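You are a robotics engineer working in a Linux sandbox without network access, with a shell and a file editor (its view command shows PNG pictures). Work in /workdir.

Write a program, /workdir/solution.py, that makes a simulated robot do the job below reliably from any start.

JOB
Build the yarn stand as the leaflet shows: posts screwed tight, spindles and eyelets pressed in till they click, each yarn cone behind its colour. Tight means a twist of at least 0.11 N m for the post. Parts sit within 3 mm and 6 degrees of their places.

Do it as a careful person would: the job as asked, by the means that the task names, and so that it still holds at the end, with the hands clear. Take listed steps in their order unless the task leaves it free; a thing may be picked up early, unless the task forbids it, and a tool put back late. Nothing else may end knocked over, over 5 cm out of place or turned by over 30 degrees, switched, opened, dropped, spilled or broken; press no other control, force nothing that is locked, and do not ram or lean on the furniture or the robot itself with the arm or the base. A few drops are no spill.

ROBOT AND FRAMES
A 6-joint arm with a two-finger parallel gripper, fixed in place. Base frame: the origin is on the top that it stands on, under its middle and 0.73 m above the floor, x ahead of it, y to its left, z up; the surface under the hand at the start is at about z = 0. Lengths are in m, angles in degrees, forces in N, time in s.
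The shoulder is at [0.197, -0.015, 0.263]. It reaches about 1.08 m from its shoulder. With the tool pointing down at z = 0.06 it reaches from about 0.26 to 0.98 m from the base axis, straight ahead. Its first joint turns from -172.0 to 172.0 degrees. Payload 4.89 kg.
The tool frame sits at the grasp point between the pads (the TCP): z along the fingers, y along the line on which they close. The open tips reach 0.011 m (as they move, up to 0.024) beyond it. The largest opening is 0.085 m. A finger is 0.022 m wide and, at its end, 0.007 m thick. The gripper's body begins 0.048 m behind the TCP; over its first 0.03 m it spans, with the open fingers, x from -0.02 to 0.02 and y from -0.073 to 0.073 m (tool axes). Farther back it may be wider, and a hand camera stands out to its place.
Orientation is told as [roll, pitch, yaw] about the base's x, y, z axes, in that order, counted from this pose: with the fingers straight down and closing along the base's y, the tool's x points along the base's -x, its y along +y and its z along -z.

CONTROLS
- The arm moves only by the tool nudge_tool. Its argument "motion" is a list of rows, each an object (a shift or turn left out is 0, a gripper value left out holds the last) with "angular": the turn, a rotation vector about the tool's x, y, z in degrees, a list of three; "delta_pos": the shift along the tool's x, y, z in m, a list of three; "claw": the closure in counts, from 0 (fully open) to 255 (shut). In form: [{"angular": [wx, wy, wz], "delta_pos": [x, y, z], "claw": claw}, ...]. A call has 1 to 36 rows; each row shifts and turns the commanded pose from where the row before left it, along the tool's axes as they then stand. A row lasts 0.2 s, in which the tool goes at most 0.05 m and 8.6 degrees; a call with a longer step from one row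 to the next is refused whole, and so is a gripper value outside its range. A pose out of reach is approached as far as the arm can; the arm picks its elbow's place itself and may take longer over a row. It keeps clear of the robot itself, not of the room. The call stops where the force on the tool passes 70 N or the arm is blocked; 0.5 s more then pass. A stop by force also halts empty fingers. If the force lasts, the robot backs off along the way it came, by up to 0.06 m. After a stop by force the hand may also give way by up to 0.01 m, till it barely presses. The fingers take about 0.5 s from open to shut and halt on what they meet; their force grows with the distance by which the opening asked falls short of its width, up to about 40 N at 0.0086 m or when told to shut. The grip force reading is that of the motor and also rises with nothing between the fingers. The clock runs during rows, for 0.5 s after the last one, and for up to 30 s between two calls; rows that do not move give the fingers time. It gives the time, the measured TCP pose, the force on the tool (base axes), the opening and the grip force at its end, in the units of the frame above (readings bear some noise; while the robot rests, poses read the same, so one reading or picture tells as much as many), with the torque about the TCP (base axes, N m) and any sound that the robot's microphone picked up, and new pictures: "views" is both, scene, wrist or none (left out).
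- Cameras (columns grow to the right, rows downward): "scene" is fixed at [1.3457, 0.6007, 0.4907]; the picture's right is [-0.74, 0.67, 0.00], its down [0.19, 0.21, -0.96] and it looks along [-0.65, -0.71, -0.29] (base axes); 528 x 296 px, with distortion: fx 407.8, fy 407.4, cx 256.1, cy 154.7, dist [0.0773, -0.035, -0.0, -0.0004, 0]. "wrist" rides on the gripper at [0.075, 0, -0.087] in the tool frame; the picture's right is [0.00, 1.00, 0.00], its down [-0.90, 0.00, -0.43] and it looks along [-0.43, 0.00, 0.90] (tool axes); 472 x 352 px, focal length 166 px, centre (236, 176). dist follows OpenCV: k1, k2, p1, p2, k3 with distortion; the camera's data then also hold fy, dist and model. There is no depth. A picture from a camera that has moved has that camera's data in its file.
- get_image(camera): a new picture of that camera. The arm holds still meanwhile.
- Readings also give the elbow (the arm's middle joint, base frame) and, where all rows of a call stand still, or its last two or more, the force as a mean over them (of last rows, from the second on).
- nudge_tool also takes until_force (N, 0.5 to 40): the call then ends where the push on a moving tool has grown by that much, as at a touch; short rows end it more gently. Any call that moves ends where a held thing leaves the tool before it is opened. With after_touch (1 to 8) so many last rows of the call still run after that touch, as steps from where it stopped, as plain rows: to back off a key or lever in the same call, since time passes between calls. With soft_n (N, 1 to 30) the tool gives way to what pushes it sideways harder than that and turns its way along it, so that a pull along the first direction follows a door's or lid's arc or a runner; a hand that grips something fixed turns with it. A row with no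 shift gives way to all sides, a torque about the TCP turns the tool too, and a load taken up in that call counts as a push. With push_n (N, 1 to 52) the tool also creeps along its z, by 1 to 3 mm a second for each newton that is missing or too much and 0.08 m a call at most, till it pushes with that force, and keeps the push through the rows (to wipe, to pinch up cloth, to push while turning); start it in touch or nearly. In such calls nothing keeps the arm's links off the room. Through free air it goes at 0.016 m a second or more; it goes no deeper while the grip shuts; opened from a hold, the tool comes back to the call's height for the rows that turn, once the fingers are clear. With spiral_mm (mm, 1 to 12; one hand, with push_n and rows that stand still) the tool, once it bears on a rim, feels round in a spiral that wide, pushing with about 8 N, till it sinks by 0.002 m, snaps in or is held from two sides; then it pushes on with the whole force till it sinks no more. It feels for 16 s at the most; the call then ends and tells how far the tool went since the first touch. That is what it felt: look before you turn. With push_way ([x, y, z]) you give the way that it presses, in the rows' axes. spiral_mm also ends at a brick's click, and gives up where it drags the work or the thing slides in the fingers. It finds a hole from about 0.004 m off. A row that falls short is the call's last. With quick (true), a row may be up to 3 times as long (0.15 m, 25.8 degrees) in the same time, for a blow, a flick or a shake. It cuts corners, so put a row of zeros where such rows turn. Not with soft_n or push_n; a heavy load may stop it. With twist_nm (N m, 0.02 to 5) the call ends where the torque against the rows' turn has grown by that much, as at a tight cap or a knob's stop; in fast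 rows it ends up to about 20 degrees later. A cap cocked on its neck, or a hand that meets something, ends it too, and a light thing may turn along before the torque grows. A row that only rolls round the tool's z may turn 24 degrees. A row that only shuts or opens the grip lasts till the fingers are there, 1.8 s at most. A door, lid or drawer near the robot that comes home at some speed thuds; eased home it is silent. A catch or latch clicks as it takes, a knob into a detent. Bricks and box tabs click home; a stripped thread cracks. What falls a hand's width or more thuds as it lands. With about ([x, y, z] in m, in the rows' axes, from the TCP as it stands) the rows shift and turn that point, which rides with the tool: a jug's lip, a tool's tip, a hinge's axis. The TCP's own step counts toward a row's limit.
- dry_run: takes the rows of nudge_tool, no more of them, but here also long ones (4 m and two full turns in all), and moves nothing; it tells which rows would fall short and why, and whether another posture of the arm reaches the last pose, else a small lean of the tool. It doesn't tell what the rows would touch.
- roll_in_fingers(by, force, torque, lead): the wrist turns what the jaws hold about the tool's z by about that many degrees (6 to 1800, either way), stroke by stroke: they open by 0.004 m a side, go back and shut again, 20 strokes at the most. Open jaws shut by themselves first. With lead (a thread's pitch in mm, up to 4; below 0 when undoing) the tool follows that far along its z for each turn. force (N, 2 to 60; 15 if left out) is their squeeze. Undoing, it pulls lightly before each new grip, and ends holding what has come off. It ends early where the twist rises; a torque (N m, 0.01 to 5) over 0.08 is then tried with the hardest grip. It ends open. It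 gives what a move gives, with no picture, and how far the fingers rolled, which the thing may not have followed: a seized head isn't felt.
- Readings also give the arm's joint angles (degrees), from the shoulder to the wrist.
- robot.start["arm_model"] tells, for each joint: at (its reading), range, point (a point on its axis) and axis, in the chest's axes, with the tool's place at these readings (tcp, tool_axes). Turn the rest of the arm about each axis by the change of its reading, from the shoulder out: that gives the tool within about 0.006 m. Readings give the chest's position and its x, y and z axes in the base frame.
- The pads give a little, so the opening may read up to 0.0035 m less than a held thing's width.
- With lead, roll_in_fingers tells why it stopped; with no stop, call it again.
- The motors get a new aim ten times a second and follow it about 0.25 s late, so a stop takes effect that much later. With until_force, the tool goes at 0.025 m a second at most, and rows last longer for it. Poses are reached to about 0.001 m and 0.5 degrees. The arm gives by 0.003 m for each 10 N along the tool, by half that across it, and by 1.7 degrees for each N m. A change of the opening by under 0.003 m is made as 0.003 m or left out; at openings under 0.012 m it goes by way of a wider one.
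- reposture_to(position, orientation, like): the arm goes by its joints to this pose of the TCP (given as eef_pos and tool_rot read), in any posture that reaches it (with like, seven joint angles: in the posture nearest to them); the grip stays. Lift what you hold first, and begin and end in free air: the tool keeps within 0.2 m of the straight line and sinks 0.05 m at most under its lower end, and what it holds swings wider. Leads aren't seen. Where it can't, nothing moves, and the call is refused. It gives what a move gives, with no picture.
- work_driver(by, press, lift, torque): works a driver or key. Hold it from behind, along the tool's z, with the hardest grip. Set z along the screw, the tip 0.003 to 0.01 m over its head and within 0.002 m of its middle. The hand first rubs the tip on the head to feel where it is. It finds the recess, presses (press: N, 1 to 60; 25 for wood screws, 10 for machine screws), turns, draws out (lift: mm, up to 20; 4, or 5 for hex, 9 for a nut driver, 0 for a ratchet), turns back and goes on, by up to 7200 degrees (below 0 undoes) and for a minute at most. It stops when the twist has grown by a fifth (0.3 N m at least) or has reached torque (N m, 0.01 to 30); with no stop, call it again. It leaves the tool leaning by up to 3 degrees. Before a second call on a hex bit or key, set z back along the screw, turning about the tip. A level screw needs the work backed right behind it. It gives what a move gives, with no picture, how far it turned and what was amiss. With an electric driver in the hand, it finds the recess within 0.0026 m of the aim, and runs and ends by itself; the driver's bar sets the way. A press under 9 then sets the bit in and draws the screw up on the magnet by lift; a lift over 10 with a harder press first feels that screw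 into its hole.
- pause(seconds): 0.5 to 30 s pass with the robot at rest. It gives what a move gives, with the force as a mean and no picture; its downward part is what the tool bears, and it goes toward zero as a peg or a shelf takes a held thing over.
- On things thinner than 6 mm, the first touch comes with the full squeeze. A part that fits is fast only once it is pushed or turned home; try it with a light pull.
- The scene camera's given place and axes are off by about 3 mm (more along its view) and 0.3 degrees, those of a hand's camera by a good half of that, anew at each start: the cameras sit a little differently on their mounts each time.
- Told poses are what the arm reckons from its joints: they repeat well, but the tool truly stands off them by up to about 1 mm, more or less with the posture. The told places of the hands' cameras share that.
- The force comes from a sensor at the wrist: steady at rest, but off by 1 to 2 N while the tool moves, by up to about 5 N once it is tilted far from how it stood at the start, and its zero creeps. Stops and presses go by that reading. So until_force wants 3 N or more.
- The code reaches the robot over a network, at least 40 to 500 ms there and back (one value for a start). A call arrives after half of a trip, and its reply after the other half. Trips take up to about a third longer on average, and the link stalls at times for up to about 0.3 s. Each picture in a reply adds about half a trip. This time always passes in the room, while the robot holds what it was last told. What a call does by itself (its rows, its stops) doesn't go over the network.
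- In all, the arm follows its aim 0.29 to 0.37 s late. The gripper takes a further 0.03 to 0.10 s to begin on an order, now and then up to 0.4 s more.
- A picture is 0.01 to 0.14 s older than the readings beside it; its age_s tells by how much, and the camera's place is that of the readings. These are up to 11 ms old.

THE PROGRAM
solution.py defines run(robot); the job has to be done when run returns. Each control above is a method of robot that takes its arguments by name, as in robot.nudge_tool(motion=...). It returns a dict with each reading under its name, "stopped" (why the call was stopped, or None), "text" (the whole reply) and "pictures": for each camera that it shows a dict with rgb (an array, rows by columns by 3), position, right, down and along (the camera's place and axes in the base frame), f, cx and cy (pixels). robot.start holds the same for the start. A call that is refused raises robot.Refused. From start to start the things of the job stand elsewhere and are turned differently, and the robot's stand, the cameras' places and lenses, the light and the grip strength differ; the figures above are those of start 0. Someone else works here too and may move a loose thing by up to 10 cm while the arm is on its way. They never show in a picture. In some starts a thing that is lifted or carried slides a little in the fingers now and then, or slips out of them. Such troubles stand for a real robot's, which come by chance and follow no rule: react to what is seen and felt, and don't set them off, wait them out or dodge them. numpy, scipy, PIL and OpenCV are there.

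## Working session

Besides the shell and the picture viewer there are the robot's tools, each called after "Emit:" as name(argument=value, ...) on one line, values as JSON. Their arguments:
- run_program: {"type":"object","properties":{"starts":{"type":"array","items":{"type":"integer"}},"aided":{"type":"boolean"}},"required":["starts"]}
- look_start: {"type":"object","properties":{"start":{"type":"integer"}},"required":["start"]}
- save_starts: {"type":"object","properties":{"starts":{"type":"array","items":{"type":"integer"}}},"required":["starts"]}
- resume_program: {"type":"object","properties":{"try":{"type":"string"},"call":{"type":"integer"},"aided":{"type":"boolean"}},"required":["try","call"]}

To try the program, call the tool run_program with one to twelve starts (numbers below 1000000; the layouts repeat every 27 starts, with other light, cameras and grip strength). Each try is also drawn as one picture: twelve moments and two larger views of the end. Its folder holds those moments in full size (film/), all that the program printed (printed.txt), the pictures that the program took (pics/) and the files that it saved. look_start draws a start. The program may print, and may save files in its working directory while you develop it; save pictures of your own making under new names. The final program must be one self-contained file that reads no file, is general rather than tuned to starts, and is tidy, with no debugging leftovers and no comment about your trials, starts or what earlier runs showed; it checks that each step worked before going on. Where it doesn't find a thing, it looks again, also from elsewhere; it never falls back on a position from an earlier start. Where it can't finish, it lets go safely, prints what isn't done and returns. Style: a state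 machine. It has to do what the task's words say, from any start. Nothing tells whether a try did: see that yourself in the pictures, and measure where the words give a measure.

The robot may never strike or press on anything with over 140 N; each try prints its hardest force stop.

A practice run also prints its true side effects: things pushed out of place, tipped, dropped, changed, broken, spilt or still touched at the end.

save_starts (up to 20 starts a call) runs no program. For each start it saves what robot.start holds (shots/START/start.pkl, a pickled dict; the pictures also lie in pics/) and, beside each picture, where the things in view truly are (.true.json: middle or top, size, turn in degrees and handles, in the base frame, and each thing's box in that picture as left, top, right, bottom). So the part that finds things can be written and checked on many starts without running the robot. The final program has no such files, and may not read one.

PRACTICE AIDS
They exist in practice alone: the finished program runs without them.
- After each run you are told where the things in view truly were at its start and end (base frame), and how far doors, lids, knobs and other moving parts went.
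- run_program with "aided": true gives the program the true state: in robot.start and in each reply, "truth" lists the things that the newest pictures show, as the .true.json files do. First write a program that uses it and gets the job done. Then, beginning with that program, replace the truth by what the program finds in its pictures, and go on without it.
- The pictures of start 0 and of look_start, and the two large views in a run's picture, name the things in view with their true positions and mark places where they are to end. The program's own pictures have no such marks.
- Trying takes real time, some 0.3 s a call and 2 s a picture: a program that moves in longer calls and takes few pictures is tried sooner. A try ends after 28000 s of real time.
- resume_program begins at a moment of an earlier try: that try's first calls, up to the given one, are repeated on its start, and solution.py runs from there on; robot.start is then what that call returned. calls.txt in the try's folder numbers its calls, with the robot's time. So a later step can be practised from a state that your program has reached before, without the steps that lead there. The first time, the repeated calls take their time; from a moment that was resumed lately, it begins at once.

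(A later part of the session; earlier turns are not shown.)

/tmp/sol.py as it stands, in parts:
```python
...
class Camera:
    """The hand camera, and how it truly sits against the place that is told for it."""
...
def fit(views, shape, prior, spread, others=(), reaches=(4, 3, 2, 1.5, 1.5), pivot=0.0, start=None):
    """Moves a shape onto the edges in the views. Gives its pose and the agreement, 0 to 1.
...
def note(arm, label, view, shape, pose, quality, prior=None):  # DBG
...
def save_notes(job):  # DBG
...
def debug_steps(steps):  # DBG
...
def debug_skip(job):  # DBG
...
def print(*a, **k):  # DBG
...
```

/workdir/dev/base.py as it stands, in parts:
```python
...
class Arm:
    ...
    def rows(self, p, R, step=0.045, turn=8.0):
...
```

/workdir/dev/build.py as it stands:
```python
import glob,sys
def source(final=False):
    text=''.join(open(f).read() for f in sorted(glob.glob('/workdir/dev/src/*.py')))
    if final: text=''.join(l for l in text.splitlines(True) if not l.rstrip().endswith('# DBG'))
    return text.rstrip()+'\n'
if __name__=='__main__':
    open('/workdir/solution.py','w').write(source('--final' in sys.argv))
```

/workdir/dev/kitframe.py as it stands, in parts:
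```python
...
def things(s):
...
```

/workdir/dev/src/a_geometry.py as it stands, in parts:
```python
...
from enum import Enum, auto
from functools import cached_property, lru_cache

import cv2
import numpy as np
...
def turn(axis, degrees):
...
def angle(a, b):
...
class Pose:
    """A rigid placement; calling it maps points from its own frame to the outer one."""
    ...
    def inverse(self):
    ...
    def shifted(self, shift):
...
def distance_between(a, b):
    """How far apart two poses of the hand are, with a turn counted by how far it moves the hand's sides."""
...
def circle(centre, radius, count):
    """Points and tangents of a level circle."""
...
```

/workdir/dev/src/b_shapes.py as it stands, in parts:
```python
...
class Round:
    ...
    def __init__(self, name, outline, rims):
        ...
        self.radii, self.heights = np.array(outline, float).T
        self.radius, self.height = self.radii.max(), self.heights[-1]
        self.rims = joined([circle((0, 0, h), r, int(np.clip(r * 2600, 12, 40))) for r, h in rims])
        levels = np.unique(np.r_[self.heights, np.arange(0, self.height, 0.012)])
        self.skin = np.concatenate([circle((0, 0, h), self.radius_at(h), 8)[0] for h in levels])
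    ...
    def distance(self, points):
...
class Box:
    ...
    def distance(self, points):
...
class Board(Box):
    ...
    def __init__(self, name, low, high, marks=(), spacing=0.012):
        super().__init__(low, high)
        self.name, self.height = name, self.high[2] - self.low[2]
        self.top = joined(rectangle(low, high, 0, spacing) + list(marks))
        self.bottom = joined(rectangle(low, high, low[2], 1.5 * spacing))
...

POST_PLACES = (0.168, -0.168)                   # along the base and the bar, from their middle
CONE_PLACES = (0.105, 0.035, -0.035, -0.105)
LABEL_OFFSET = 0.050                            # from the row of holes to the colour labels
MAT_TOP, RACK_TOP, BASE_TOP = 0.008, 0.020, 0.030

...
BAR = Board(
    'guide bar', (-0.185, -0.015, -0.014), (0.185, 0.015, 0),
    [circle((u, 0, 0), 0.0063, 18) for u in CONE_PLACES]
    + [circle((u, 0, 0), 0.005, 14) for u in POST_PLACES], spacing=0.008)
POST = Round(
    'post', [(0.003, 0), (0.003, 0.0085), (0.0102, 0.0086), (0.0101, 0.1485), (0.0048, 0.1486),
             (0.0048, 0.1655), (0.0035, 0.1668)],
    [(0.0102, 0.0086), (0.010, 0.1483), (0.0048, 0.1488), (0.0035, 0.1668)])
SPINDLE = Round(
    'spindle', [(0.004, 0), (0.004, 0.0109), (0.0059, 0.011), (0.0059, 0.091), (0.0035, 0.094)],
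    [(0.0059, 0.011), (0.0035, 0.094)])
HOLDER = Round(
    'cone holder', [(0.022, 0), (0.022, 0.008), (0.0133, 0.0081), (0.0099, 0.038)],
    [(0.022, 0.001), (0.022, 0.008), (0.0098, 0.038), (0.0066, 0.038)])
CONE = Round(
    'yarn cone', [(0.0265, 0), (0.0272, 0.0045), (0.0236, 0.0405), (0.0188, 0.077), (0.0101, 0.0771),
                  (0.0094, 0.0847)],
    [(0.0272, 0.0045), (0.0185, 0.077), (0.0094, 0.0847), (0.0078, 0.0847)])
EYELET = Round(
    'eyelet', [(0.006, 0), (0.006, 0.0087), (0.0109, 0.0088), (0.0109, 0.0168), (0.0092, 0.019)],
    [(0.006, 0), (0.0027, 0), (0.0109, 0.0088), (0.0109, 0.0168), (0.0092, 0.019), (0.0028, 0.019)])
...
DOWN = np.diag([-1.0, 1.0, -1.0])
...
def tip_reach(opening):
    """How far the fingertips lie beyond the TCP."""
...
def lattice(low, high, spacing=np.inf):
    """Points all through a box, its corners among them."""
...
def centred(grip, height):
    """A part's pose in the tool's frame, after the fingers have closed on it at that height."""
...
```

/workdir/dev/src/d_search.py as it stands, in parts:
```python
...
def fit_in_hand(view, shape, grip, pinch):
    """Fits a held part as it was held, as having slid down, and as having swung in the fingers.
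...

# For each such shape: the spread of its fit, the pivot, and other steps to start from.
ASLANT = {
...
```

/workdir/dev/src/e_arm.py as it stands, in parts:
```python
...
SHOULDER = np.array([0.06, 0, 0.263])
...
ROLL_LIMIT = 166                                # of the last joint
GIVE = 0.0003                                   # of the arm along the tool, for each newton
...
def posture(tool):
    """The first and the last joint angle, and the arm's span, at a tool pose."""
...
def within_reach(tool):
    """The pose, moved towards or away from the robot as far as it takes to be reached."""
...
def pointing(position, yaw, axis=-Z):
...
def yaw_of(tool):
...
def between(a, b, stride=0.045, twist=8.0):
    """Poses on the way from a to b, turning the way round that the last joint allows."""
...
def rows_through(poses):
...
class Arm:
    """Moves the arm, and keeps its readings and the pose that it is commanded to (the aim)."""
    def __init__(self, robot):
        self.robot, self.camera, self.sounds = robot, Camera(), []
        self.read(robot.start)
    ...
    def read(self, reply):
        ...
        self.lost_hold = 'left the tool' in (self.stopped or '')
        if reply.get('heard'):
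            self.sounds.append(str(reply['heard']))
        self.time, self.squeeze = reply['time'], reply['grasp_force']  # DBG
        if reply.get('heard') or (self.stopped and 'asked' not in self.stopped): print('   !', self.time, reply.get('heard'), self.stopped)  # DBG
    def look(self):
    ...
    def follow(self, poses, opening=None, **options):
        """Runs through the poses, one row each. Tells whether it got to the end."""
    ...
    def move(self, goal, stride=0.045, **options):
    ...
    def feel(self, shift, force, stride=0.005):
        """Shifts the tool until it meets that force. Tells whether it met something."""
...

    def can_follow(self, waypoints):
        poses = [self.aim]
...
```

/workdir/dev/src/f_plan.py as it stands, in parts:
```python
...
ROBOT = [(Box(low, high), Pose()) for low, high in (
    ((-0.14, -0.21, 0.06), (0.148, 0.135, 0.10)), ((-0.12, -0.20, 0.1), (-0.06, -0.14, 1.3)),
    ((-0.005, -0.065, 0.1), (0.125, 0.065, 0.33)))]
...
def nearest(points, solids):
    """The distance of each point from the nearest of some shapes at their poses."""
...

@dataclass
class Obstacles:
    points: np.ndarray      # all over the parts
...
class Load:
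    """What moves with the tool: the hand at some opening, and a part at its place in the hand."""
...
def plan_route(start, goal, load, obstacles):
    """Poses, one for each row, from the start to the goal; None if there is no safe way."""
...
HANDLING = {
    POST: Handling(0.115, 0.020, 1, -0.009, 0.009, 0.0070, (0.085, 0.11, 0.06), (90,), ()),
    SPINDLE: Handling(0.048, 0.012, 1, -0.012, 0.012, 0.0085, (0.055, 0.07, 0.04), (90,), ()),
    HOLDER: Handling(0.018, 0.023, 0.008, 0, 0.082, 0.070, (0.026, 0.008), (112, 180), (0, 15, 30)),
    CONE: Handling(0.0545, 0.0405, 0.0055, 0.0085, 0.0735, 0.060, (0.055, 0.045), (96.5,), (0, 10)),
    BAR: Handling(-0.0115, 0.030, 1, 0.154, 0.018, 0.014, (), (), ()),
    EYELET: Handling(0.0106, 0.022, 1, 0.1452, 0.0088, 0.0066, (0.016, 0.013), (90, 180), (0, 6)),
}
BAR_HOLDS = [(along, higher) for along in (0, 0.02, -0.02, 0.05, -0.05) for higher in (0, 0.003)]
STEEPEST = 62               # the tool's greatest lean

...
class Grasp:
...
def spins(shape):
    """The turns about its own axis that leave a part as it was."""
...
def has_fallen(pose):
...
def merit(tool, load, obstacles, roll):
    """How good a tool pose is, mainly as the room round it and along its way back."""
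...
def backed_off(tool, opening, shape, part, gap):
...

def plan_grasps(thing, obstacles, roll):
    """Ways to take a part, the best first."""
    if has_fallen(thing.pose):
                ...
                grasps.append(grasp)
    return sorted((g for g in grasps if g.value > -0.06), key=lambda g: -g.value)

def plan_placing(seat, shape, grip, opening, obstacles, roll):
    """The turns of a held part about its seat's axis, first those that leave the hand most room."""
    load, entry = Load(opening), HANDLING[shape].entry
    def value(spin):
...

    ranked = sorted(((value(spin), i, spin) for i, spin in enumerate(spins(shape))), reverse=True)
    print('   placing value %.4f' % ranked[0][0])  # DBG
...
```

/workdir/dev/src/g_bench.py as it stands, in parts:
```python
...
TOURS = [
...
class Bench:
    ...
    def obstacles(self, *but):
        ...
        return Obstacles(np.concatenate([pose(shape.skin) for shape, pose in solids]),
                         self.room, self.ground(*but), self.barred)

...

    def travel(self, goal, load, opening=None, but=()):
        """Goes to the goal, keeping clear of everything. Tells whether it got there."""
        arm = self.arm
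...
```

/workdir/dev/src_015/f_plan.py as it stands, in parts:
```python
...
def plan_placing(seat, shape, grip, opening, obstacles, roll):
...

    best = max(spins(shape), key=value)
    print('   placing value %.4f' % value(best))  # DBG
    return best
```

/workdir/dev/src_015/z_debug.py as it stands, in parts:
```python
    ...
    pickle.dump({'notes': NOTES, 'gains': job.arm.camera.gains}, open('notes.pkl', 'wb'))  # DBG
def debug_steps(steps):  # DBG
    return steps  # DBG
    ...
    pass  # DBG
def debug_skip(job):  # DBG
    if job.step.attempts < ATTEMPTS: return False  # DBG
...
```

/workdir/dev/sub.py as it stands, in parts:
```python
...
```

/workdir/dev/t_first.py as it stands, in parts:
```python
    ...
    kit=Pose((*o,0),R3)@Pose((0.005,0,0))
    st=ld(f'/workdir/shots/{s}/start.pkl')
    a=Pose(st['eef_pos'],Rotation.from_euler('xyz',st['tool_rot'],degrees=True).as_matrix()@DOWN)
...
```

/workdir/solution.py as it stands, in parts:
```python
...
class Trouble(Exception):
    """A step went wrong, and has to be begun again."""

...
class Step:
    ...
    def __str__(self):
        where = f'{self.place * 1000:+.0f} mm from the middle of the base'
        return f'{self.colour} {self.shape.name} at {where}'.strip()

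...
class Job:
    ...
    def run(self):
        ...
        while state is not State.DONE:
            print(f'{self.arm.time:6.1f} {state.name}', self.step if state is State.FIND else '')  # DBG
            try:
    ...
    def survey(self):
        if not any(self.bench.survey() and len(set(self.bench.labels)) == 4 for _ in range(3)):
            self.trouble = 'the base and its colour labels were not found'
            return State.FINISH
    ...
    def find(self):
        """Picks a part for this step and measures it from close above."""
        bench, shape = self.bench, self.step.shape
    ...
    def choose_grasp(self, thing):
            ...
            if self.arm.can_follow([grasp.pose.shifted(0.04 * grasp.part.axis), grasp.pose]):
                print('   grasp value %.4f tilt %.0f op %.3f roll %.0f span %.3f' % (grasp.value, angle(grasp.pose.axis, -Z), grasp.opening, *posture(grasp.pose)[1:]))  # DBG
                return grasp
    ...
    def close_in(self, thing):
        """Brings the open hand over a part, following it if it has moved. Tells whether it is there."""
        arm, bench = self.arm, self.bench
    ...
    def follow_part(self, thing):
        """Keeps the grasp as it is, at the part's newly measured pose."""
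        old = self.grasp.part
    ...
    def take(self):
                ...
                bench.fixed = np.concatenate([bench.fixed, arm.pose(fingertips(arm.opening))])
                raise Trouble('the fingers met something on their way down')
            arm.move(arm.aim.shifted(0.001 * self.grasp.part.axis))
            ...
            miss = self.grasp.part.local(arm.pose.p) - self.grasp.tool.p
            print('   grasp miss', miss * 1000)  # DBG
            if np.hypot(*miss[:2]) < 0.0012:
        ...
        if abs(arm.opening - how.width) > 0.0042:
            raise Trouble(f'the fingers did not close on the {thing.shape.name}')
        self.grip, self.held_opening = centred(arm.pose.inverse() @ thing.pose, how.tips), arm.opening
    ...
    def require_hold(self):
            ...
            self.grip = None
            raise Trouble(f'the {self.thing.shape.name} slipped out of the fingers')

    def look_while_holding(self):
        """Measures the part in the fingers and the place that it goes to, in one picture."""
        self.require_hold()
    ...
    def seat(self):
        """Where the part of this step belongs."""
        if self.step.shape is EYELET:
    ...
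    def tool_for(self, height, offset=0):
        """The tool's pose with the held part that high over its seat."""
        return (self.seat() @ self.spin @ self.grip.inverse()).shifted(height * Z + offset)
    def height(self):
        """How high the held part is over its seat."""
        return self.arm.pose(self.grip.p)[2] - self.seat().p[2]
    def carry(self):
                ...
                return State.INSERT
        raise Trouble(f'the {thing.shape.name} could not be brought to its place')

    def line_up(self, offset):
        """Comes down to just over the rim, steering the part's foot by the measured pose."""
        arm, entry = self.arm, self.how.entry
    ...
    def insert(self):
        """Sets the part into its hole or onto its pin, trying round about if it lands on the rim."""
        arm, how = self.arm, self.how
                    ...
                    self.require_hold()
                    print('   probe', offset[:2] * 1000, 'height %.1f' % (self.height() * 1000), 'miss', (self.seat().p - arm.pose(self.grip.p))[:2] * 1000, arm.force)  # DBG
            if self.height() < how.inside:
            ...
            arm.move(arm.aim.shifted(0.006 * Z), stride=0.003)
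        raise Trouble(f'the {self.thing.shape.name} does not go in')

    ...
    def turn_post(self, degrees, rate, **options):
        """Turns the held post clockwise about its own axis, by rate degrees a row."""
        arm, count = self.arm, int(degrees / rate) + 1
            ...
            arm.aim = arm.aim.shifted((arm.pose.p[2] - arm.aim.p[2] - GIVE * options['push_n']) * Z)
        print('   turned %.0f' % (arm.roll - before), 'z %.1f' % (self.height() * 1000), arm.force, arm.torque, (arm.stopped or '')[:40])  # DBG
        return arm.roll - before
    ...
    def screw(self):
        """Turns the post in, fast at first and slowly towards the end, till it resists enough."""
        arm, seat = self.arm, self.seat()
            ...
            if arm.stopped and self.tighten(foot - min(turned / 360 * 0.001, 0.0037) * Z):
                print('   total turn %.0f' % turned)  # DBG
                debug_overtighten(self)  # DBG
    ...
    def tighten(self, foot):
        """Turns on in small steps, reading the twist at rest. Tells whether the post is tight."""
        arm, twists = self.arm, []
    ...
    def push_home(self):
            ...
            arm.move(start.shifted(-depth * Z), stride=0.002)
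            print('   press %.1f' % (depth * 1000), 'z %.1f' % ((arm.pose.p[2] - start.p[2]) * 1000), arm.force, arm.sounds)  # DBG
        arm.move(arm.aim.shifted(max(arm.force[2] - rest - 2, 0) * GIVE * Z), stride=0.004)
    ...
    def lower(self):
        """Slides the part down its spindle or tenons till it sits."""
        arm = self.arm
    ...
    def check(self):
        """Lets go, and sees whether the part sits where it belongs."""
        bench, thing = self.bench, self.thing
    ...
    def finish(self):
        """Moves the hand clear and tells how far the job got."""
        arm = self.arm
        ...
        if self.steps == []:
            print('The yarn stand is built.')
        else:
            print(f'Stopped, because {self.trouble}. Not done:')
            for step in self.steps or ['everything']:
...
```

```bash
cd /workdir/dev; cat > src/h_job.py <<'E'


# ---------------------------------------------------------------- the job

ATTEMPTS = 9                # for each step
TIGHT = 0.16                # N m; safely over the 0.11 that a post needs
HARDEST_PRESS = 52
CLICKING = (SPINDLE, EYELET)
# Where to try for a hole, from its measured middle.
PROBES = [np.zeros(3)] * 2 + [turn(Z, start + a) @ (radius * X)
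                              for radius, start in ((0.0011, 0), (0.0022, 30), (0.0033, 0))
                              for a in (0, 180, 60, 240, 120, 300)]


class State(Enum):
    SURVEY = auto()
    NEXT_STEP = auto()
    FIND = auto()
    TAKE = auto()
    SET_DOWN = auto()
    CARRY = auto()
    INSERT = auto()
    SCREW = auto()
    PRESS = auto()
    LOWER = auto()
    CHECK = auto()
    TAMP = auto()
    RETRY = auto()
    FINISH = auto()
    DONE = auto()


class Trouble(Exception):
    """A step went wrong, and has to be begun again."""


@dataclass(eq=False)
class Step:
    shape: object
    place: float                # along the base
    colour: str = ''
    attempts: int = 0
    fastened: bool = False

    def __str__(self):
        where = f'{self.place * 1000:+.0f} mm from the middle of the base'
        return f'{self.colour} {self.shape.name} at {where}'.strip()

    @property
    def seat(self):
        return Pose((self.place, 0, HANDLING[self.shape].seat))


class Job:
    def __init__(self, robot):
        self.arm = Arm(robot)
        self.bench = Bench(self.arm)
        self.steps = None           # what is left to do
        self.thing = None           # the part that the first of them is about
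        self.grasp = None           # how it is taken
        self.grip = None            # its pose in the tool's frame while it is held, as last measured
        self.first_grip = None      # the same as it was taken, or after it last slid
        self.held_opening = 0
        self.spin = Pose()          # its turn about its own axis at its seat
        self.lost = None            # where it was when it got lost
        self.trouble, self.doubts = '', []

    def run(self):
        state = State.SURVEY
        while state is not State.DONE:
            print(f'{self.arm.time:6.1f} {state.name}', self.step if state is State.FIND else '')  # DBG
            try:
                state = debug_state(self, state)  # DBG
                state = getattr(self, state.name.lower())()
            except Trouble as trouble:
                print('   TROUBLE', trouble)  # DBG
                self.trouble = str(trouble)
                state = State.RETRY
            save_notes(self)  # DBG

    @property
    def step(self):
        return self.steps[0]

    @property
    def how(self):
        return HANDLING[self.step.shape]

    # -------------------------------------------------- finding and taking a part

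    def survey(self):
        if not any(self.bench.survey() for _ in range(3)):
            self.trouble = 'the base and its colour labels were not found'
            return State.FINISH
        outer_first = sorted(CONE_PLACES, key=lambda u: -abs(u))
        self.steps = [Step(POST, u) for u in POST_PLACES]
        self.steps += [Step(shape, u) for shape in (SPINDLE, HOLDER) for u in outer_first]
        self.steps += [Step(CONE, u, colour) for u, colour in zip(CONE_PLACES, self.bench.labels)]
        self.steps += [Step(BAR, 0)] + [Step(EYELET, u) for u in CONE_PLACES]
        self.steps = debug_steps(self)  # DBG
        return State.NEXT_STEP

    def next_step(self):
        self.thing = None
        return State.FIND if self.steps else State.FINISH

    def find(self):
        """Picks a part for this step and measures it from close above."""
        step, lost, self.lost = self.step, self.lost, None
        for thing in self.bench.prospects(step.shape, step.colour, self.thing, lost):
            if self.close_in(thing):
                self.thing = thing
                return State.TAKE
        step.attempts += ATTEMPTS // 2
        raise Trouble(f'no {step.colour or "loose"} {step.shape.name} was found within reach')

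    def hover(self, thing, gap):
        """The pose on the way into the grasp with the fingertips that far from the part."""
        grasp = self.grasp
        return within_reach(backed_off(grasp.pose, grasp.opening, thing.shape, grasp.part, gap))

    def choose_grasp(self, thing, gap):
        """Plans how to take a part. Tells whether there is a way that the arm can follow."""
        obstacles = self.bench.obstacles(thing)
        for _ in range(10):
            grasp = plan_grasp(thing, obstacles, self.arm.roll)
            if grasp is None:
                break
            self.grasp = grasp
            print('   grasp value %.4f tilt %.0f op %.3f roll %.0f span %.3f' % (grasp.value, angle(grasp.pose.axis, -Z), grasp.opening, *posture(grasp.pose)[1:]))  # DBG
            if self.bench.can_travel(self.hover(thing, gap), grasp.pose, Load(grasp.opening)):
                return True
            obstacles.barred.append(grasp.pose)
        return False

    def close_in(self, thing):
        """Brings the open hand over a part, following it if it has moved. Tells whether it is there."""
        arm, bench = self.arm, self.bench
        gap = 0.2 if thing.shape is BAR else 0.025
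        for _ in range(7):
            if not self.choose_grasp(thing, gap):
                return False
            if not bench.travel(self.hover(thing, gap), Load(self.grasp.opening), self.grasp.opening):
                continue
            view, before = arm.look(), thing.pose
            if not bench.refit(thing, view):
                if not (bench.search_near(thing, view) or bench.look_again(thing)):
                    bench.things.remove(thing)
                    return False
            elif gap < 0.1 and np.linalg.norm(thing.pose.p - before.p) < 0.006 \
                    and angle(thing.pose.axis, before.axis) < 8:
                self.follow_part(thing)
                return True
            else:
                gap = 0.025
        return False

    def follow_part(self, thing):
        """Keeps the grasp as it is, at the part's newly measured pose."""
        old = self.grasp.part
        self.grasp.part = min((thing.pose @ spin for spin in spins(thing.shape)),
                              key=lambda pose: angle(pose.R[:, 0], old.R[:, 0]))
        thing.pose = self.grasp.part

    def take(self):
        """Puts the fingers round the part, closes them, and lifts it a little."""
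        arm, bench, thing, grasp = self.arm, self.bench, self.thing, self.grasp
        arm.move(self.hover(thing, 0.006))
        if arm.feel(grasp.pose.p - arm.aim.p, 7):
            if np.linalg.norm(arm.pose.p - grasp.pose.p) > 0.004:
                bench.barred.append(arm.pose)
                raise Trouble('the fingers met something on their way down')
            arm.move(arm.pose.shifted((tip_reach(grasp.width) - tip_reach(grasp.opening) + 0.001) * Z))
        for _ in range(2):
            if bench.refit(thing, arm.look()):
                self.follow_part(thing)
            miss = (arm.pose.p - grasp.pose.p) * [1, 1, 0]
            print('   grasp miss', (arm.pose.p - grasp.pose.p) * 1000)  # DBG
            if np.linalg.norm(miss) < 0.0012:
                break
            arm.move(arm.aim.shifted(-miss), until_force=7)
        arm.grip(max(grasp.width - self.how.squeeze, 0))
        arm.rest()
        print('   gripped %.4f of %.4f %.1f' % (arm.opening, grasp.width, arm.squeeze), arm.force, arm.torque)  # DBG
        if abs(arm.opening - grasp.width) > 0.0045:
            raise Trouble(f'the fingers did not close on the {thing.shape.name}')
        self.grip = self.first_grip = centred(arm.pose.inverse() @ thing.pose, grasp.pinch)
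        self.held_opening = arm.opening
        lift = min(max(RACK_TOP + 0.008 - thing.pose(thing.shape.skin)[:, 2].min(), 0.016), 0.022)
        arm.move(arm.aim.shifted(lift * Z), stride=0.008)
        self.require_hold()
        return State.SET_DOWN if has_fallen(thing.pose) and self.how.standing else State.CARRY

    # -------------------------------------------------- bringing it to its place

    def require_hold(self):
        if self.arm.lost_hold or self.arm.opening < self.held_opening - 0.0035:
            self.thing.pose, self.grip = self.arm.pose @ self.grip, None
            self.lost = self.thing.pose(self.thing.shape.middle)
            raise Trouble(f'the {self.thing.shape.name} slipped out of the fingers')

    def load(self):
        return Load(self.arm.opening, self.thing.shape, self.grip)

    def bring(self, goal):
        """Travels to the goal with the part in the hand. Tells whether it got there."""
        arrived = self.bench.travel(within_reach(goal), self.load(), but=[self.thing])
        self.require_hold()
        return arrived

    def measure_grip(self):
        """Measures the part in the fingers. Gives the picture."""
        self.require_hold()
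        view, thing = self.arm.look(), self.thing
        grip, quality, moved = fit_in_hand(view, thing.shape, self.first_grip, self.grasp.pinch)
        note(self.arm, 'hand', view, thing.shape, view.tool @ grip, quality, view.tool @ self.first_grip)  # DBG
        if quality > 0.3:
            self.grip = grip
        if quality > PLAUSIBLE and moved:
            self.first_grip = grip
        thing.pose = view.tool @ self.grip
        return view

    def put_down(self, pose):
        """Sets the held part down at a pose and lets go of it."""
        if self.bring((pose @ self.grip.inverse()).shifted(0.022 * Z)):
            self.measure_grip()
            self.arm.move((pose @ self.grip.inverse()).shifted(0.016 * Z), until_force=4)
            self.arm.feel(-0.024 * Z, 4, stride=0.002)
            self.require_hold()
            self.let_go()

    def set_down(self):
        """Stands a fallen part up on a free spot, or lays it down first, to take it anew."""
        bench, thing = self.bench, self.thing
        obstacles = bench.obstacles(thing)
        for _ in range(6):
            pose = plan_setting_down(thing, self.grip, self.grasp.opening, obstacles, self.arm.roll)
            if pose is None:
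                break
            tool = pose @ self.grip.inverse()
            if bench.can_travel(tool.shifted(0.022 * Z), tool, self.load(), [thing]):
                self.put_down(pose)
            if self.grip is None:
                if not has_fallen(pose):
                    thing.pose = Pose(pose.p)
                self.step.attempts += 1
                return State.FIND
            obstacles.barred.append(tool)
        raise Trouble(f'there is no room to stand the {thing.shape.name} up')

    def look_while_holding(self):
        """Measures the part in the fingers and the place that it goes to, in one picture."""
        bench, view = self.bench, self.measure_grip()
        if not bench.refit_base(view):
            bench.spot_base(view)
        if self.step.shape is EYELET:
            bench.refit_built_in(bench.bar(), view)

    def seat(self):
        """Where the part of this step belongs."""
        seat = self.bench.base @ self.step.seat
        if self.step.shape is EYELET:
            holes = self.bench.pose_of(self.bench.bar())([(u, 0, -EYELET_PIN) for u in CONE_PLACES])
            return Pose(min(holes, key=lambda hole: np.linalg.norm(hole - seat.p)), seat.R)
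        return seat

    def tool_for(self, height, offset=0):
        """The tool's pose with the held part that high over its seat."""
        return (self.seat() @ self.spin @ self.grip.inverse()).shifted(height * Z + offset)

    def height(self):
        """How high the held part is over its seat."""
        return self.arm.pose(self.grip.p)[2] - self.seat().p[2]

    def obstacles_at_seat(self):
        """The obstacles other than this step's part and those that it sits on."""
        return self.bench.obstacles(self.thing, *(
            t for t in self.bench.things
            if t.built_in and t.shape is not BAR and abs(t.pose.p[0] - self.step.place) < 0.01))

    def carry(self):
        """Brings the part over its seat, turned so that the hand has room there."""
        thing, refused = self.thing, []
        for _ in range(10):
            obstacles = self.obstacles_at_seat()
            obstacles.barred += refused
            spin = plan_placing(self.seat(), thing.shape, self.grip, self.grasp.opening, obstacles,
                                self.arm.roll)
            if spin is None:
                break
            self.spin = spin
            planned = self.tool_for(0)
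            over = self.tool_for(max(self.how.entry + 0.035, 0.1))
            if not self.bench.can_travel(within_reach(over), planned, self.load(), [thing]):
                refused.append(planned)
            elif self.bring(over):
                self.look_while_holding()
                if distance_between(self.tool_for(0), planned) < 0.008:
                    return State.INSERT
        raise Trouble(f'the {thing.shape.name} could not be brought to its place')

    def line_up(self, offset):
        """Comes down to just over the rim, steering the part's foot by the measured pose."""
        arm, entry = self.arm, self.how.entry
        trim = np.zeros(3)
        for gap in (0.008, 0.0055, 0.0035):
            arm.move(self.tool_for(entry + gap, offset + trim), stride=0.01)
            self.require_hold()
            miss = (self.seat().p + offset - arm.pose(self.grip.p)) * [1, 1, 0]
            print('   line up', miss[:2] * 1000, end='')  # DBG
            trim += np.clip(0.8 * miss, -0.001, 0.001)
        print()  # DBG

    def insert(self):
        """Sets the part into its hole or onto its pin, trying round about if it lands on the rim."""
        arm, how = self.arm, self.how
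        arm.clicked = False
        for offset in PROBES:
            for _ in range(3):
                arm.move(self.tool_for(how.entry + 0.012), stride=0.02)
                before = self.tool_for(0)
                self.look_while_holding()
                if distance_between(self.tool_for(0), before) < 0.003:
                    break
            self.line_up(offset)
            for force in (4, 7):
                if self.height() > how.inside:
                    arm.feel(-(self.height() - how.inside + 0.007) * Z, force, stride=0.0015)
                    self.require_hold()
                    print('   probe', offset[:2] * 1000, 'height %.1f' % (self.height() * 1000), 'miss', (self.seat().p - arm.pose(self.grip.p))[:2] * 1000, arm.force)  # DBG
            if self.height() < how.inside:
                shape = self.step.shape
                return State.SCREW if shape is POST else State.PRESS if shape in CLICKING else State.LOWER
            arm.move(arm.aim.shifted(0.006 * Z), stride=0.003)
        raise Trouble(f'the {self.thing.shape.name} does not go in')

    # -------------------------------------------------- fastening it

    def turn_post(self, degrees, rate, **options):
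        """Turns the held post clockwise about its own axis, by rate degrees a row."""
        arm, count = self.arm, int(degrees / rate) + 1
        axis = Pose(arm.aim(self.grip.p) if rate < 8.6 else arm.aim.p)
        about = -Z if rate < 8.6 else arm.aim.axis
        poses = [axis @ Pose(R=turn(about, degrees * i / count)) @ axis.inverse() @ arm.aim
                 for i in range(1, count + 1)]
        before = arm.roll
        if arm.follow(poses, **options) and 'push_n' in options:
            arm.aim = arm.aim.shifted((arm.pose.p[2] - arm.aim.p[2] - GIVE * options['push_n']) * Z)
        print('   turned %.0f' % (arm.roll - before), 'z %.1f' % (self.height() * 1000), arm.force, arm.torque, (arm.stopped or '')[:40])  # DBG
        return arm.roll - before

    def regrip_post(self, foot):
        """Opens, turns the hand upright and back as far as it goes, and takes the post again."""
        arm, how = self.arm, self.how
        self.grip = Pose((0, 0, how.tips + tip_reach(how.width)), DOWN)
        self.grasp = Grasp(Pose(foot), self.grip.inverse(), how.width, how.width + 0.02)
        centre = pointing(foot + self.grip.p[2] * Z, yaw_of(arm.aim))
        arm.grip(how.width + 0.012)
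        poses = between(arm.aim, arm.aim.shifted(max(centre.p[2] - arm.aim.p[2], 0) * Z))
        poses += between(poses[-1], centre)
        back = ROLL_LIMIT - 3 + posture(centre)[1]
        count = int(back / 23) + 1
        poses += [centre @ Pose(R=turn(Z, -back * i / count)) for i in range(1, count + 1)]
        arm.follow(poses)
        arm.grip(0)
        arm.rest()
        self.held_opening = how.width
        self.require_hold()

    def screw(self):
        """Turns the post in, fast at first and slowly towards the end, till it resists enough."""
        arm, turned = self.arm, 0
        foot = self.seat().p if self.grip is None else arm.pose(self.grip.p)

        def foot_now():
            return np.r_[foot[:2], self.seat().p[2] + max(0.0037 - turned / 360 * 0.001, 0)]

        if self.grip is None or angle(arm.aim.axis, -Z) > 15:
            self.regrip_post(foot_now())
        while turned < 2400 and not self.step.fastened:
            if ROLL_LIMIT - arm.roll < 60:
                self.regrip_post(foot_now())
            room = ROLL_LIMIT - 3 - arm.roll
            rate = 8 if turned == 0 else 22 if turned + 60 < 1280 else 6
            turned += max(self.turn_post(min(room, 35 * rate, 1280 - turned if rate == 22 else room), rate,
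                                         push_n=4, twist_nm=0.1 if rate < 7 else 0.14), 10)
            self.require_hold()
            if arm.stopped:
                if ROLL_LIMIT - arm.roll < 45:
                    self.regrip_post(foot_now())
                self.step.fastened = self.tighten()
        print('   total turn %.0f' % turned)  # DBG
        return State.CHECK

    def tighten(self):
        """Turns on in small steps, reading the twist at rest. Tells whether the post is tight."""
        twists = []
        for _ in range(20):
            self.turn_post(2, 2.5)
            twists.append(self.arm.torque[2])
            if len(twists) >= 3 and (np.median(twists[-3:]) > TIGHT or min(twists[-2:]) > 1.3 * TIGHT):
                return True
            if len(twists) >= 6 and max(twists[-3:]) < 0.06:
                break
        return False

    def push_home(self, hardest):
        """Pushes down harder and harder till something clicks or that force is reached; eases off."""
        arm = self.arm
        start, rest = arm.aim, arm.force[2]
        for depth in np.arange(0.004, 0.028, 0.0025):
            if arm.clicked or arm.stopped and depth > 0.005 or arm.force[2] - rest > hardest - 6:
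                break
            arm.move(start.shifted(-depth * Z), stride=0.002)
            print('   press %.1f' % (depth * 1000), 'z %.1f' % ((arm.pose.p[2] - start.p[2]) * 1000), arm.force, arm.clicked)  # DBG
        arm.move(arm.aim.shifted(max(arm.force[2] - rest - 2, 0) * GIVE * Z), stride=0.004)

    def press(self):
        """Presses the held part in till it clicks."""
        self.push_home(HARDEST_PRESS)
        self.step.fastened = self.arm.clicked
        return State.CHECK

    def lower(self):
        """Slides the part down its spindle or tenons till it sits."""
        arm = self.arm
        for force in (6, 9, 12, 12):
            if self.height() > 0.012:
                arm.feel(-(self.height() - 0.004) * Z, force)
                self.require_hold()
            if self.height() <= 0.012:
                arm.feel(-(self.height() + 0.003) * Z, force, stride=0.002)
                self.require_hold()
            print('   lowered', 'height %.1f' % (self.height() * 1000), arm.force, arm.torque)  # DBG
            if self.height() < 0.002:
                break
        return State.CHECK

    def reach_top(self, opening):
        """Brings the fingertips just over the top of the part at its seat, or raises Trouble."""
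        thing, tool = self.thing, None
        top = np.r_[self.seat().p[:2], thing.pose(thing.shape.skin)[:, 2].max()]
        for _ in range(3):
            tool = plan_touching(top, opening, self.obstacles_at_seat(), self.arm.roll)
            over = tool.shifted(max(top[2] + 0.012, self.seat().p[2] + self.how.entry + 0.012) * Z - top[2] * Z)
            if self.bench.travel(over, Load(opening), opening):
                return
        raise Trouble(f'the top of the {thing.shape.name} is out of reach')

    def tamp(self):
        """Presses a part that is not yet home with the fingertips."""
        arm, step = self.arm, self.step
        self.reach_top(0.015 if step.shape is HOLDER else 0)
        over, arm.clicked = arm.aim, False
        arm.feel(-0.1 * Z, 5, stride=0.004)
        self.push_home(HARDEST_PRESS if step.shape in CLICKING else 16)
        arm.move(over.shifted(0.02 * Z), stride=0.02)
        if step.shape in CLICKING and not (step.fastened or arm.clicked) and step.attempts > 1:
            self.doubts.append(f'No click was heard from the {step}.')
        step.fastened = step.fastened or arm.clicked or step.attempts > 1
        arm.grip(0.05)
        return State.CHECK

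    # -------------------------------------------------- checking, and what to do about trouble

    def let_go(self):
        """Opens the fingers and draws them back, clear of the part."""
        arm, thing, opening = self.arm, self.thing, self.grasp.opening
        thing.pose, self.grip = arm.pose @ self.grip, None
        arm.grip(opening)
        arm.move(within_reach(backed_off(arm.aim, opening, thing.shape, thing.pose, 0.025)), stride=0.015)

    def check(self):
        """Lets go, and sees whether the part sits where it belongs."""
        arm, bench, thing, step = self.arm, self.bench, self.thing, self.step
        if self.grip is not None:
            self.let_go()
        views, home = [arm.look()], False
        for bearing in (None, 0, 180):
            if bearing is not None:
                heading = np.degrees(np.arctan2(bench.base.R[1, 1], bench.base.R[0, 1]))
                views.append(bench.look_at(thing.pose(thing.shape.middle), 0.17, heading + bearing))
            bench.refit_base(views[-1])
            seat = self.seat() @ self.spin
            pose, quality = fit_on_seat(views, thing.shape, seat, self.how.entry, bench.parts(thing))
            note(self.arm, 'check', views[-1], thing.shape, pose, quality, seat)  # DBG
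            home = quality > 0.36 and np.linalg.norm(pose.p - seat.p) < 0.0028
            if home:
                break
        if quality < 0.36:
            self.lost = thing.pose(thing.shape.middle)
            step.fastened = False
            raise Trouble(f'the {thing.shape.name} is not at its place')
        if home and (step.fastened or step.shape not in CLICKING + (POST,)):
            thing.pose, thing.built_in = bench.base.inverse() @ seat, True
            self.steps.pop(0)
            return State.NEXT_STEP
        thing.pose, self.trouble = pose, f'the {thing.shape.name} does not go home'
        step.attempts += 1
        if step.attempts >= ATTEMPTS:
            return State.FINISH
        if step.shape is not POST:
            return State.TAMP
        step.fastened = False
        self.reach_top(0.04)
        return State.SCREW

    def retry(self):
        """Frees the hand after some trouble, and begins the step again."""
        arm, step, thing = self.arm, self.step, self.thing
        step.attempts += 1
        if self.grip is not None:
            arm.move(arm.aim.shifted(0.012 * Z), stride=0.004)
            for _ in range(3):
                if self.grip is not None:
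                    self.put_down(self.grasp.part)
            if self.grip is not None:
                self.let_go()
        elif self.lost is None and thing in self.bench.things:
            arm.grip(self.grasp.opening)
            arm.move(within_reach(arm.aim.shifted(-0.04 * arm.aim.axis)), stride=0.015)
        if debug_skip(self): return State.NEXT_STEP  # DBG
        if step.attempts >= ATTEMPTS:
            return State.FINISH
        if self.lost is not None:
            if 'slipped' in self.trouble and np.linalg.norm((self.lost - self.seat().p)[:2]) < 0.015:
                self.lost = None
                arm.grip(self.grasp.opening)
                arm.move(within_reach(backed_off(arm.aim, arm.opening, thing.shape, thing.pose, 0.025)))
                return State.CHECK
            self.bench.things.remove(thing)
        return State.FIND

    def finish(self):
        """Moves the hand clear and tells how far the job got."""
        arm = self.arm
        self.bench.look_from(pointing(arm.aim.p * [1, 1, 0] + 0.33 * Z, yaw_of(arm.aim)))
        if self.steps == []:
            print('The yarn stand is built.')
        else:
            print(f'Stopped, because {self.trouble}. Not done:')
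            for step in self.steps or ['everything']:
                print(f'  {step}')
        for doubt in self.doubts:
            print(doubt)
        return State.DONE


def run(robot):
    Job(robot).run()
E
python - <<'E'
from sub import *
sub('e_arm.py',("self.robot, self.camera, self.sounds = robot, Camera(), []","self.robot, self.camera, self.clicked = robot, Camera(), False"),
("""        if reply.get('heard'):
            self.sounds.append(str(reply['heard']))
""","""        self.clicked |= any(sound in str(reply.get('heard')) for sound in ('snap', 'click'))
"""))
cut('e_arm.py',"    def can_follow(self, waypoints):",None,'''    def can_follow(self, route):
        """Tells whether the arm could run through these poses, as far as its own build goes."""
        every = len(route) // 30 + 1
        poses = [self.aim] + route[every - 1:-1:every] + route[-1:]
        try:
            reply = self.robot.dry_run(motion=rows_through(poses))
        except self.robot.Refused as refusal:
            print('   dry run refused', refusal)  # DBG
            return True
        if reply.get('would fall short'): print('   dry run', reply['text'][:300])  # DBG
        return not reply.get('would fall short')
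''')
sub('b_shapes.py',("        self.radius, self.height = self.radii.max(), self.heights[-1]\n","        self.radius, self.height = self.radii.max(), self.heights[-1]\n        self.middle = self.height / 2 * Z\n"),
("        self.name, self.height = name, self.high[2] - self.low[2]\n","        self.name, self.height, self.middle = name, self.high[2] - self.low[2], (self.low + self.high) / 2\n"),
("MAT_TOP, RACK_TOP","EYELET_PIN = 0.0088                             # the length of an eyelet under its head\nMAT_TOP, RACK_TOP"))
sub('d_search.py',("# For each such shape",'''def fit_on_seat(views, shape, seat, entry, others):
    """Fits a part on the axis of its seat, at any height up to where it enters."""
    spread = (0.0008, 0.0008, 0.003, 1, 1, 0.3)
    best = fit(views, shape, seat, spread, others)
    for height in np.arange(0.004, entry, 0.005) if best[1] < 0.6 else ():
        higher = fit(views, shape, seat.shifted(height * Z), spread, others)
        if higher[1] > best[1] + 0.1:
            best = higher
    return best


# For each such shape'''))
sub('g_bench.py',("self.room, self.ground(*but), self.barred)","self.room, self.ground(*but), list(self.barred))"),
("    def travel(self, goal",'''    def can_travel(self, goal, onward, load, but=()):
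        """Tells whether there is a safe way to the goal, and on from there, that the arm can follow."""
        route = plan_route(self.arm.aim, goal, load, self.obstacles(*but))
        return route is not None and self.arm.can_follow(route + [onward])

    def travel(self, goal'''))
sub('f_plan.py',("def plan_grasps(thing, obstacles, roll):\n    \"\"\"Ways to take a part, the best first.\"\"\"","def plan_grasp(thing, obstacles, roll):\n    \"\"\"The best way to take a part; None if there is none.\"\"\""),
("    return sorted((g for g in grasps if g.value > -0.06), key=lambda g: -g.value)","    return max((g for g in grasps if g.value > HOPELESS), key=lambda g: g.value, default=None)"),
("STEEPEST = 62 ","HOPELESS = -0.05            # the merit of a pose that is not worth trying\nSTEEPEST = 62 "),
("0.154, 0.018","0.154, 0.018"),("0.1452, 0.0088","0.1452, 0.0088"),
('"""The turns of a held part about its seat\'s axis, first those that leave the hand most room."""','"""The turn of a held part about its seat\'s axis that leaves the hand most room, or None."""'))
cut('f_plan.py',"    ranked = sorted(((value(spin)",None,'''    best = max(spins(shape), key=value)
    print('   placing value %.4f' % value(best))  # DBG
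    return best if value(best) > HOPELESS else None


def plan_touching(point, opening, obstacles, roll):
    """The best tool pose with the fingertips on a point."""
    load, tips = Load(opening), Pose(-tip_reach(opening) * Z)
    options = [Pose(point, turn(Z, yaw) @ DOWN) @ tips for yaw in range(0, 360, 10)]
    return max(options, key=lambda tool: merit(tool, load, obstacles, roll))


def free_spots(near, obstacles):
    """Level places in the middle of the kit's space with room round them, the best first."""
    kit = obstacles.ground[0][1]
    spots = kit(lattice((-0.36, -0.13, 0), (0.36, 0.26, 0), 0.015)[::2])
    spots[:, 2] = ground_height(spots, obstacles.ground)
    level = np.all([np.abs(ground_height(spots + side, obstacles.ground) - spots[:, 2]) < 0.001
                    for side in circle(0, 0.034, 8)[0]], axis=0) & (spots[:, 2] < MAT_TOP + 0.001)
    room = np.minimum(cdist(spots[:, :2], obstacles.points[:, :2]).min(axis=1),
                      nearest(spots + 0.08 * Z, ROBOT + obstacles.room) - 0.04)
    reach = np.linalg.norm((spots - SHOULDER)[:, :2], axis=1)
    worth = (np.minimum(room, 0.11) - 0.1 * np.linalg.norm((spots - near)[:, :2], axis=1)
             - 0.3 * np.maximum(np.abs(reach - 0.55) - 0.12, 0))
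    chosen = []
    for i in np.argsort(-worth):
        if level[i] and room[i] > 0.045 and all(np.linalg.norm(spots[i] - spot) > 0.1 for spot in chosen):
            chosen.append(spots[i])
    return chosen


def plan_setting_down(thing, grip, opening, obstacles, roll):
    """A pose on a free spot in which a held part comes to stand, or else to lie; None if there is none."""
    shape, how = thing.shape, HANDLING[thing.shape]
    load, holding = Load(opening), Load(how.width)
    spots = free_spots(thing.pose.p, obstacles)[:3]
    for leans in (how.standing, how.lying[:1]):
        options = []
        for spot, lean, heading in product(spots, {s * a for a in leans for s in (1, -1)}, range(0, 360, 20)):
            pose = resting(shape, turn(Z, heading) @ turn(Y, lean), spot)
            tool = pose @ grip.inverse()
            if min(load.lowest(tool), holding.lowest(tool)) > spot[2] + 0.0012:
                cost = 0.0003 * abs(lean) * (leans is how.standing) + 0.0001 * angle(tool.axis, -Z)
                options.append((merit(tool, load, obstacles, roll) - cost, pose))
        worth, pose = max(options, key=lambda option: option[0], default=(HOPELESS, None))
        print('   set down worth %.4f' % worth)  # DBG
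        if worth > -0.012:
            return pose
    return None
''')
sub('f_plan.py',("@dataclass\nclass Obstacles:",'''def ground_height(points, ground):
    """The height of the topmost of some level boxes under each point."""
    heights = np.zeros(len(points))
    for box, pose in ground:
        local = pose.local(points) * [1, 1, 0] + box.high[2] * Z
        heights = np.maximum(heights, (box.distance(local) < 1e-6) * pose(local)[:, 2])
    return heights


@dataclass
class Obstacles:'''))
sub('b_shapes.py',("POST_PLACES = (0.168",'''def resting(shape, R, place):
    """The pose of a shape in that attitude on a level top, with its middle over the place."""
    lowest = (shape.skin @ R.T)[:, 2].min()
    return Pose(place - (R @ shape.middle) * [1, 1, 0] - lowest * Z, R)


POST_PLACES = (0.168'''))
sub('a_geometry.py',("import cached_property, lru_cache\n","import cached_property, lru_cache\nfrom itertools import product\n"))
E
cat >> src/g_bench.py <<'E'

    def look_again(self, thing):
        """Looks from further off for a part that is not where it was. Tells whether it is near there."""
        return self.search_near(thing, self.look_at(thing.pose.p, 0.27))

    def prospects(self, shape, colour, first, lost):
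        """Loose parts of one kind: the known ones, then those that ever wider searches bring up."""
        for tour in [None] + TOURS:
            if tour:
                self.search(shape, self.tour(tour))
            yield from sorted((t for t in self.loose(shape) if t.colour == colour),
                              key=lambda t: (t is not first, np.linalg.norm(t.pose.p - self.base.p)))
E
grep -n "def ground_height" -A3 src/f_plan.py | head -3; grep -n "0.010" src/h_job.py src_015/h_job.py | head
```

```text
27:def ground_height(points, ground):
28-    """The height of the topmost of some level boxes under each point."""
29-    heights = np.zeros(len(points))
src_015/h_job.py:207:            holes = [bar((u, 0, -0.010)) for u in CONE_PLACES]
```

```bash
cd /workdir/dev; python - <<'E'
import pickle,numpy as np
from sub import *
ids={s:tuple(np.round(pickle.load(open(f'/workdir/shots/{s}/start.pkl','rb'))['eef_pos'],3).tolist()) for s in range(27)}
print(np.round(pickle.load(open(f'/workdir/shots/27/start.pkl','rb'))['eef_pos'],3),ids[0])
hook='''IDS = %r
MODES = {2: 'drop', 6: 'drop', 10: 'drop', 14: 'drop', 21: 'drop', 23: 'drop'}
def mode(job):
    p = np.array(job.arm.robot.start['eef_pos']); s = min(IDS, key=lambda k: np.linalg.norm(p - IDS[k]))
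    return MODES.get(s)
RNG = np.random.default_rng(int(__import__('time').time() * 1e6) %% 2 ** 31)
def debug_steps(job):
    steps = job.steps
    if mode(job) == 'drop':
        return [s for shape in (EYELET, SPINDLE, CONE, HOLDER, POST, BAR) for s in steps if s.shape is shape and not (shape is HOLDER and s.place < 0)]
    return steps
def raw(job, view):
    return dict(rgb=(view.rgb / job.arm.camera.gains).round().astype(np.uint8), told=(view.told.p, view.told.R), f=view.focal, c=view.centre + 0.5, op=view.opening, truth=view.truth)
def fling(job):
    arm, bench, thing = job.arm, job.bench, job.thing
    seat = bench.base @ job.step.seat
    spin = plan_placing(seat, thing.shape, job.grip, job.grasp.opening, job.obstacles_at_seat(), arm.roll) or Pose()
    route = plan_route(arm.aim, within_reach((seat @ spin @ job.grip.inverse()).shifted(0.11 * Z)), job.load(), bench.obstacles(thing))
    n = int(RNG.integers(2, max(3, len(route or []) - 1)))
    if route:
        poses = route[:n]; rows = rows_through([arm.aim] + poses)[:36]
        rows[-2]['claw'] = arm.claw(job.grasp.width + 0.012)
        arm.read(arm.robot.nudge_tool(motion=rows)); arm.aim = arm.pose
    arm.grip(job.grasp.width + 0.012); arm.rest()
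    print('   FLUNG after', n, 'of', len(route or []), 'at', (arm.pose @ job.grip).p * 1000)
def debug_state(job, state):
    arm, bench, thing = job.arm, job.bench, job.thing
    if state is State.CARRY and mode(job) == 'drop':
        fling(job)
        at = (arm.pose @ job.grip)(thing.shape.middle); job.grip = None
        old = job.grasp.part; bench.things.remove(thing)
        views = [bench.look_at(at * [1, 1, 0] + 0.015 * Z, 0.27)]
        name = {'spindle': 'cone spindle'}.get(thing.shape.name, thing.shape.name)
        known = [bench.pose_of(t)(t.shape.middle) for t in bench.things if t.shape is thing.shape] + [c for n, c in DROPPED if n == name]
        new = [t for t in views[0].truth or [] if t['name'] == name and all(np.linalg.norm(np.array(t['centre']) - k) > 0.008 for k in known)]
        true = min(new, key=lambda t: np.linalg.norm(np.array(t['centre']) - at), default=None)
        print('   LANDED', name, true and (np.round(np.array(true['centre']) - at * [1, 1, 0], 3).tolist(), true.get('yaw'), true.get('tilt')))
        if true:
            c = np.array(true['centre']); DROPPED.append((name, c))
            b = float(RNG.uniform(0, 360))
            views += [bench.look_at(c, 0.2, b), bench.look_at(c, 0.2, b + 120)]
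        pickle.dump(dict(shape=thing.shape.name, colour=thing.colour, at=at, old=(old.p, old.R), true=true, views=[raw(job, v) for v in views],
                         gains=arm.camera.gains, error=Pose().step_to(arm.camera.error), base=(bench.base.p, bench.base.R), kit=(bench.floor[0][1].p, bench.floor[0][1].R),
                         things=[(t.shape.name, t.pose.p, t.pose.R, t.colour) for t in bench.things], dropped=list(DROPPED)), open(f'drop{len(job.steps):02d}.pkl', 'wb'))
        job.steps.pop(0)
        return State.NEXT_STEP
    return state
DROPPED = []
''' % ids
cut('z_debug.py','def debug_steps','def debug_skip',''.join(l+'  # DBG\n' for l in hook.splitlines()))
E
cd /workdir; python dev/build.py; python -c "import solution"; python -m pyflakes solution.py 2>/dev/null | head; python - <<'E'
import json,glob
d=json.load(open(sorted(glob.glob('/workdir/shots/5/pics/*wrist*.true.json')+glob.glob('/workdir/shots/5/pics/*.true.json'))[0]))
print(str(d)[:900])
E
```

```text
[ 0.409 -0.291  0.353] (0.127, -0.63, 0.324)
{'time_s': 0.0, 'things': [{'name': 'cone holder', 'centre': [0.29, -0.268, 0.027], 'size': [0.044, 0.044, 0.038], 'yaw': 78.0, 'tilt': 0, 'foot_top_z': [0.008, 0.046], 'box': [247, 116, 259, 127]}, {'name': 'yarn cone', 'centre': [0.965, -0.392, 0.051], 'size': [0.054, 0.051, 0.085], 'yaw': -180.0, 'tilt': 0, 'foot_top_z': [0.008, 0.093], 'box': [121, 219, 151, 263]}, {'name': 'cone holder', 'centre': [0.215, -0.525, 0.019], 'size': [0.044, 0.044, 0.038], 'yaw': -48.0, 'tilt': 0, 'foot_top_z': [0.0, 0.038], 'box': [185, 106, 197, 119]}, {'name': 'yarn cone', 'centre': [0.88, -0.292, 0.051], 'size': [0.054, 0.051, 0.085], 'yaw': -180.0, 'tilt': 0, 'foot_top_z': [0.008, 0.093], 'box': [185, 199, 209, 239]}, {'name': 'cone holder', 'centre': [0.297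, -0.543, 0.019], 'size': [0.044, 0.044, 0.038], 'yaw': 51.0, 'tilt': 0, 'foot_top_z': [0.0, 0.038], 'box': [173, 115, 186, 127]}, {'name': 'yar
```

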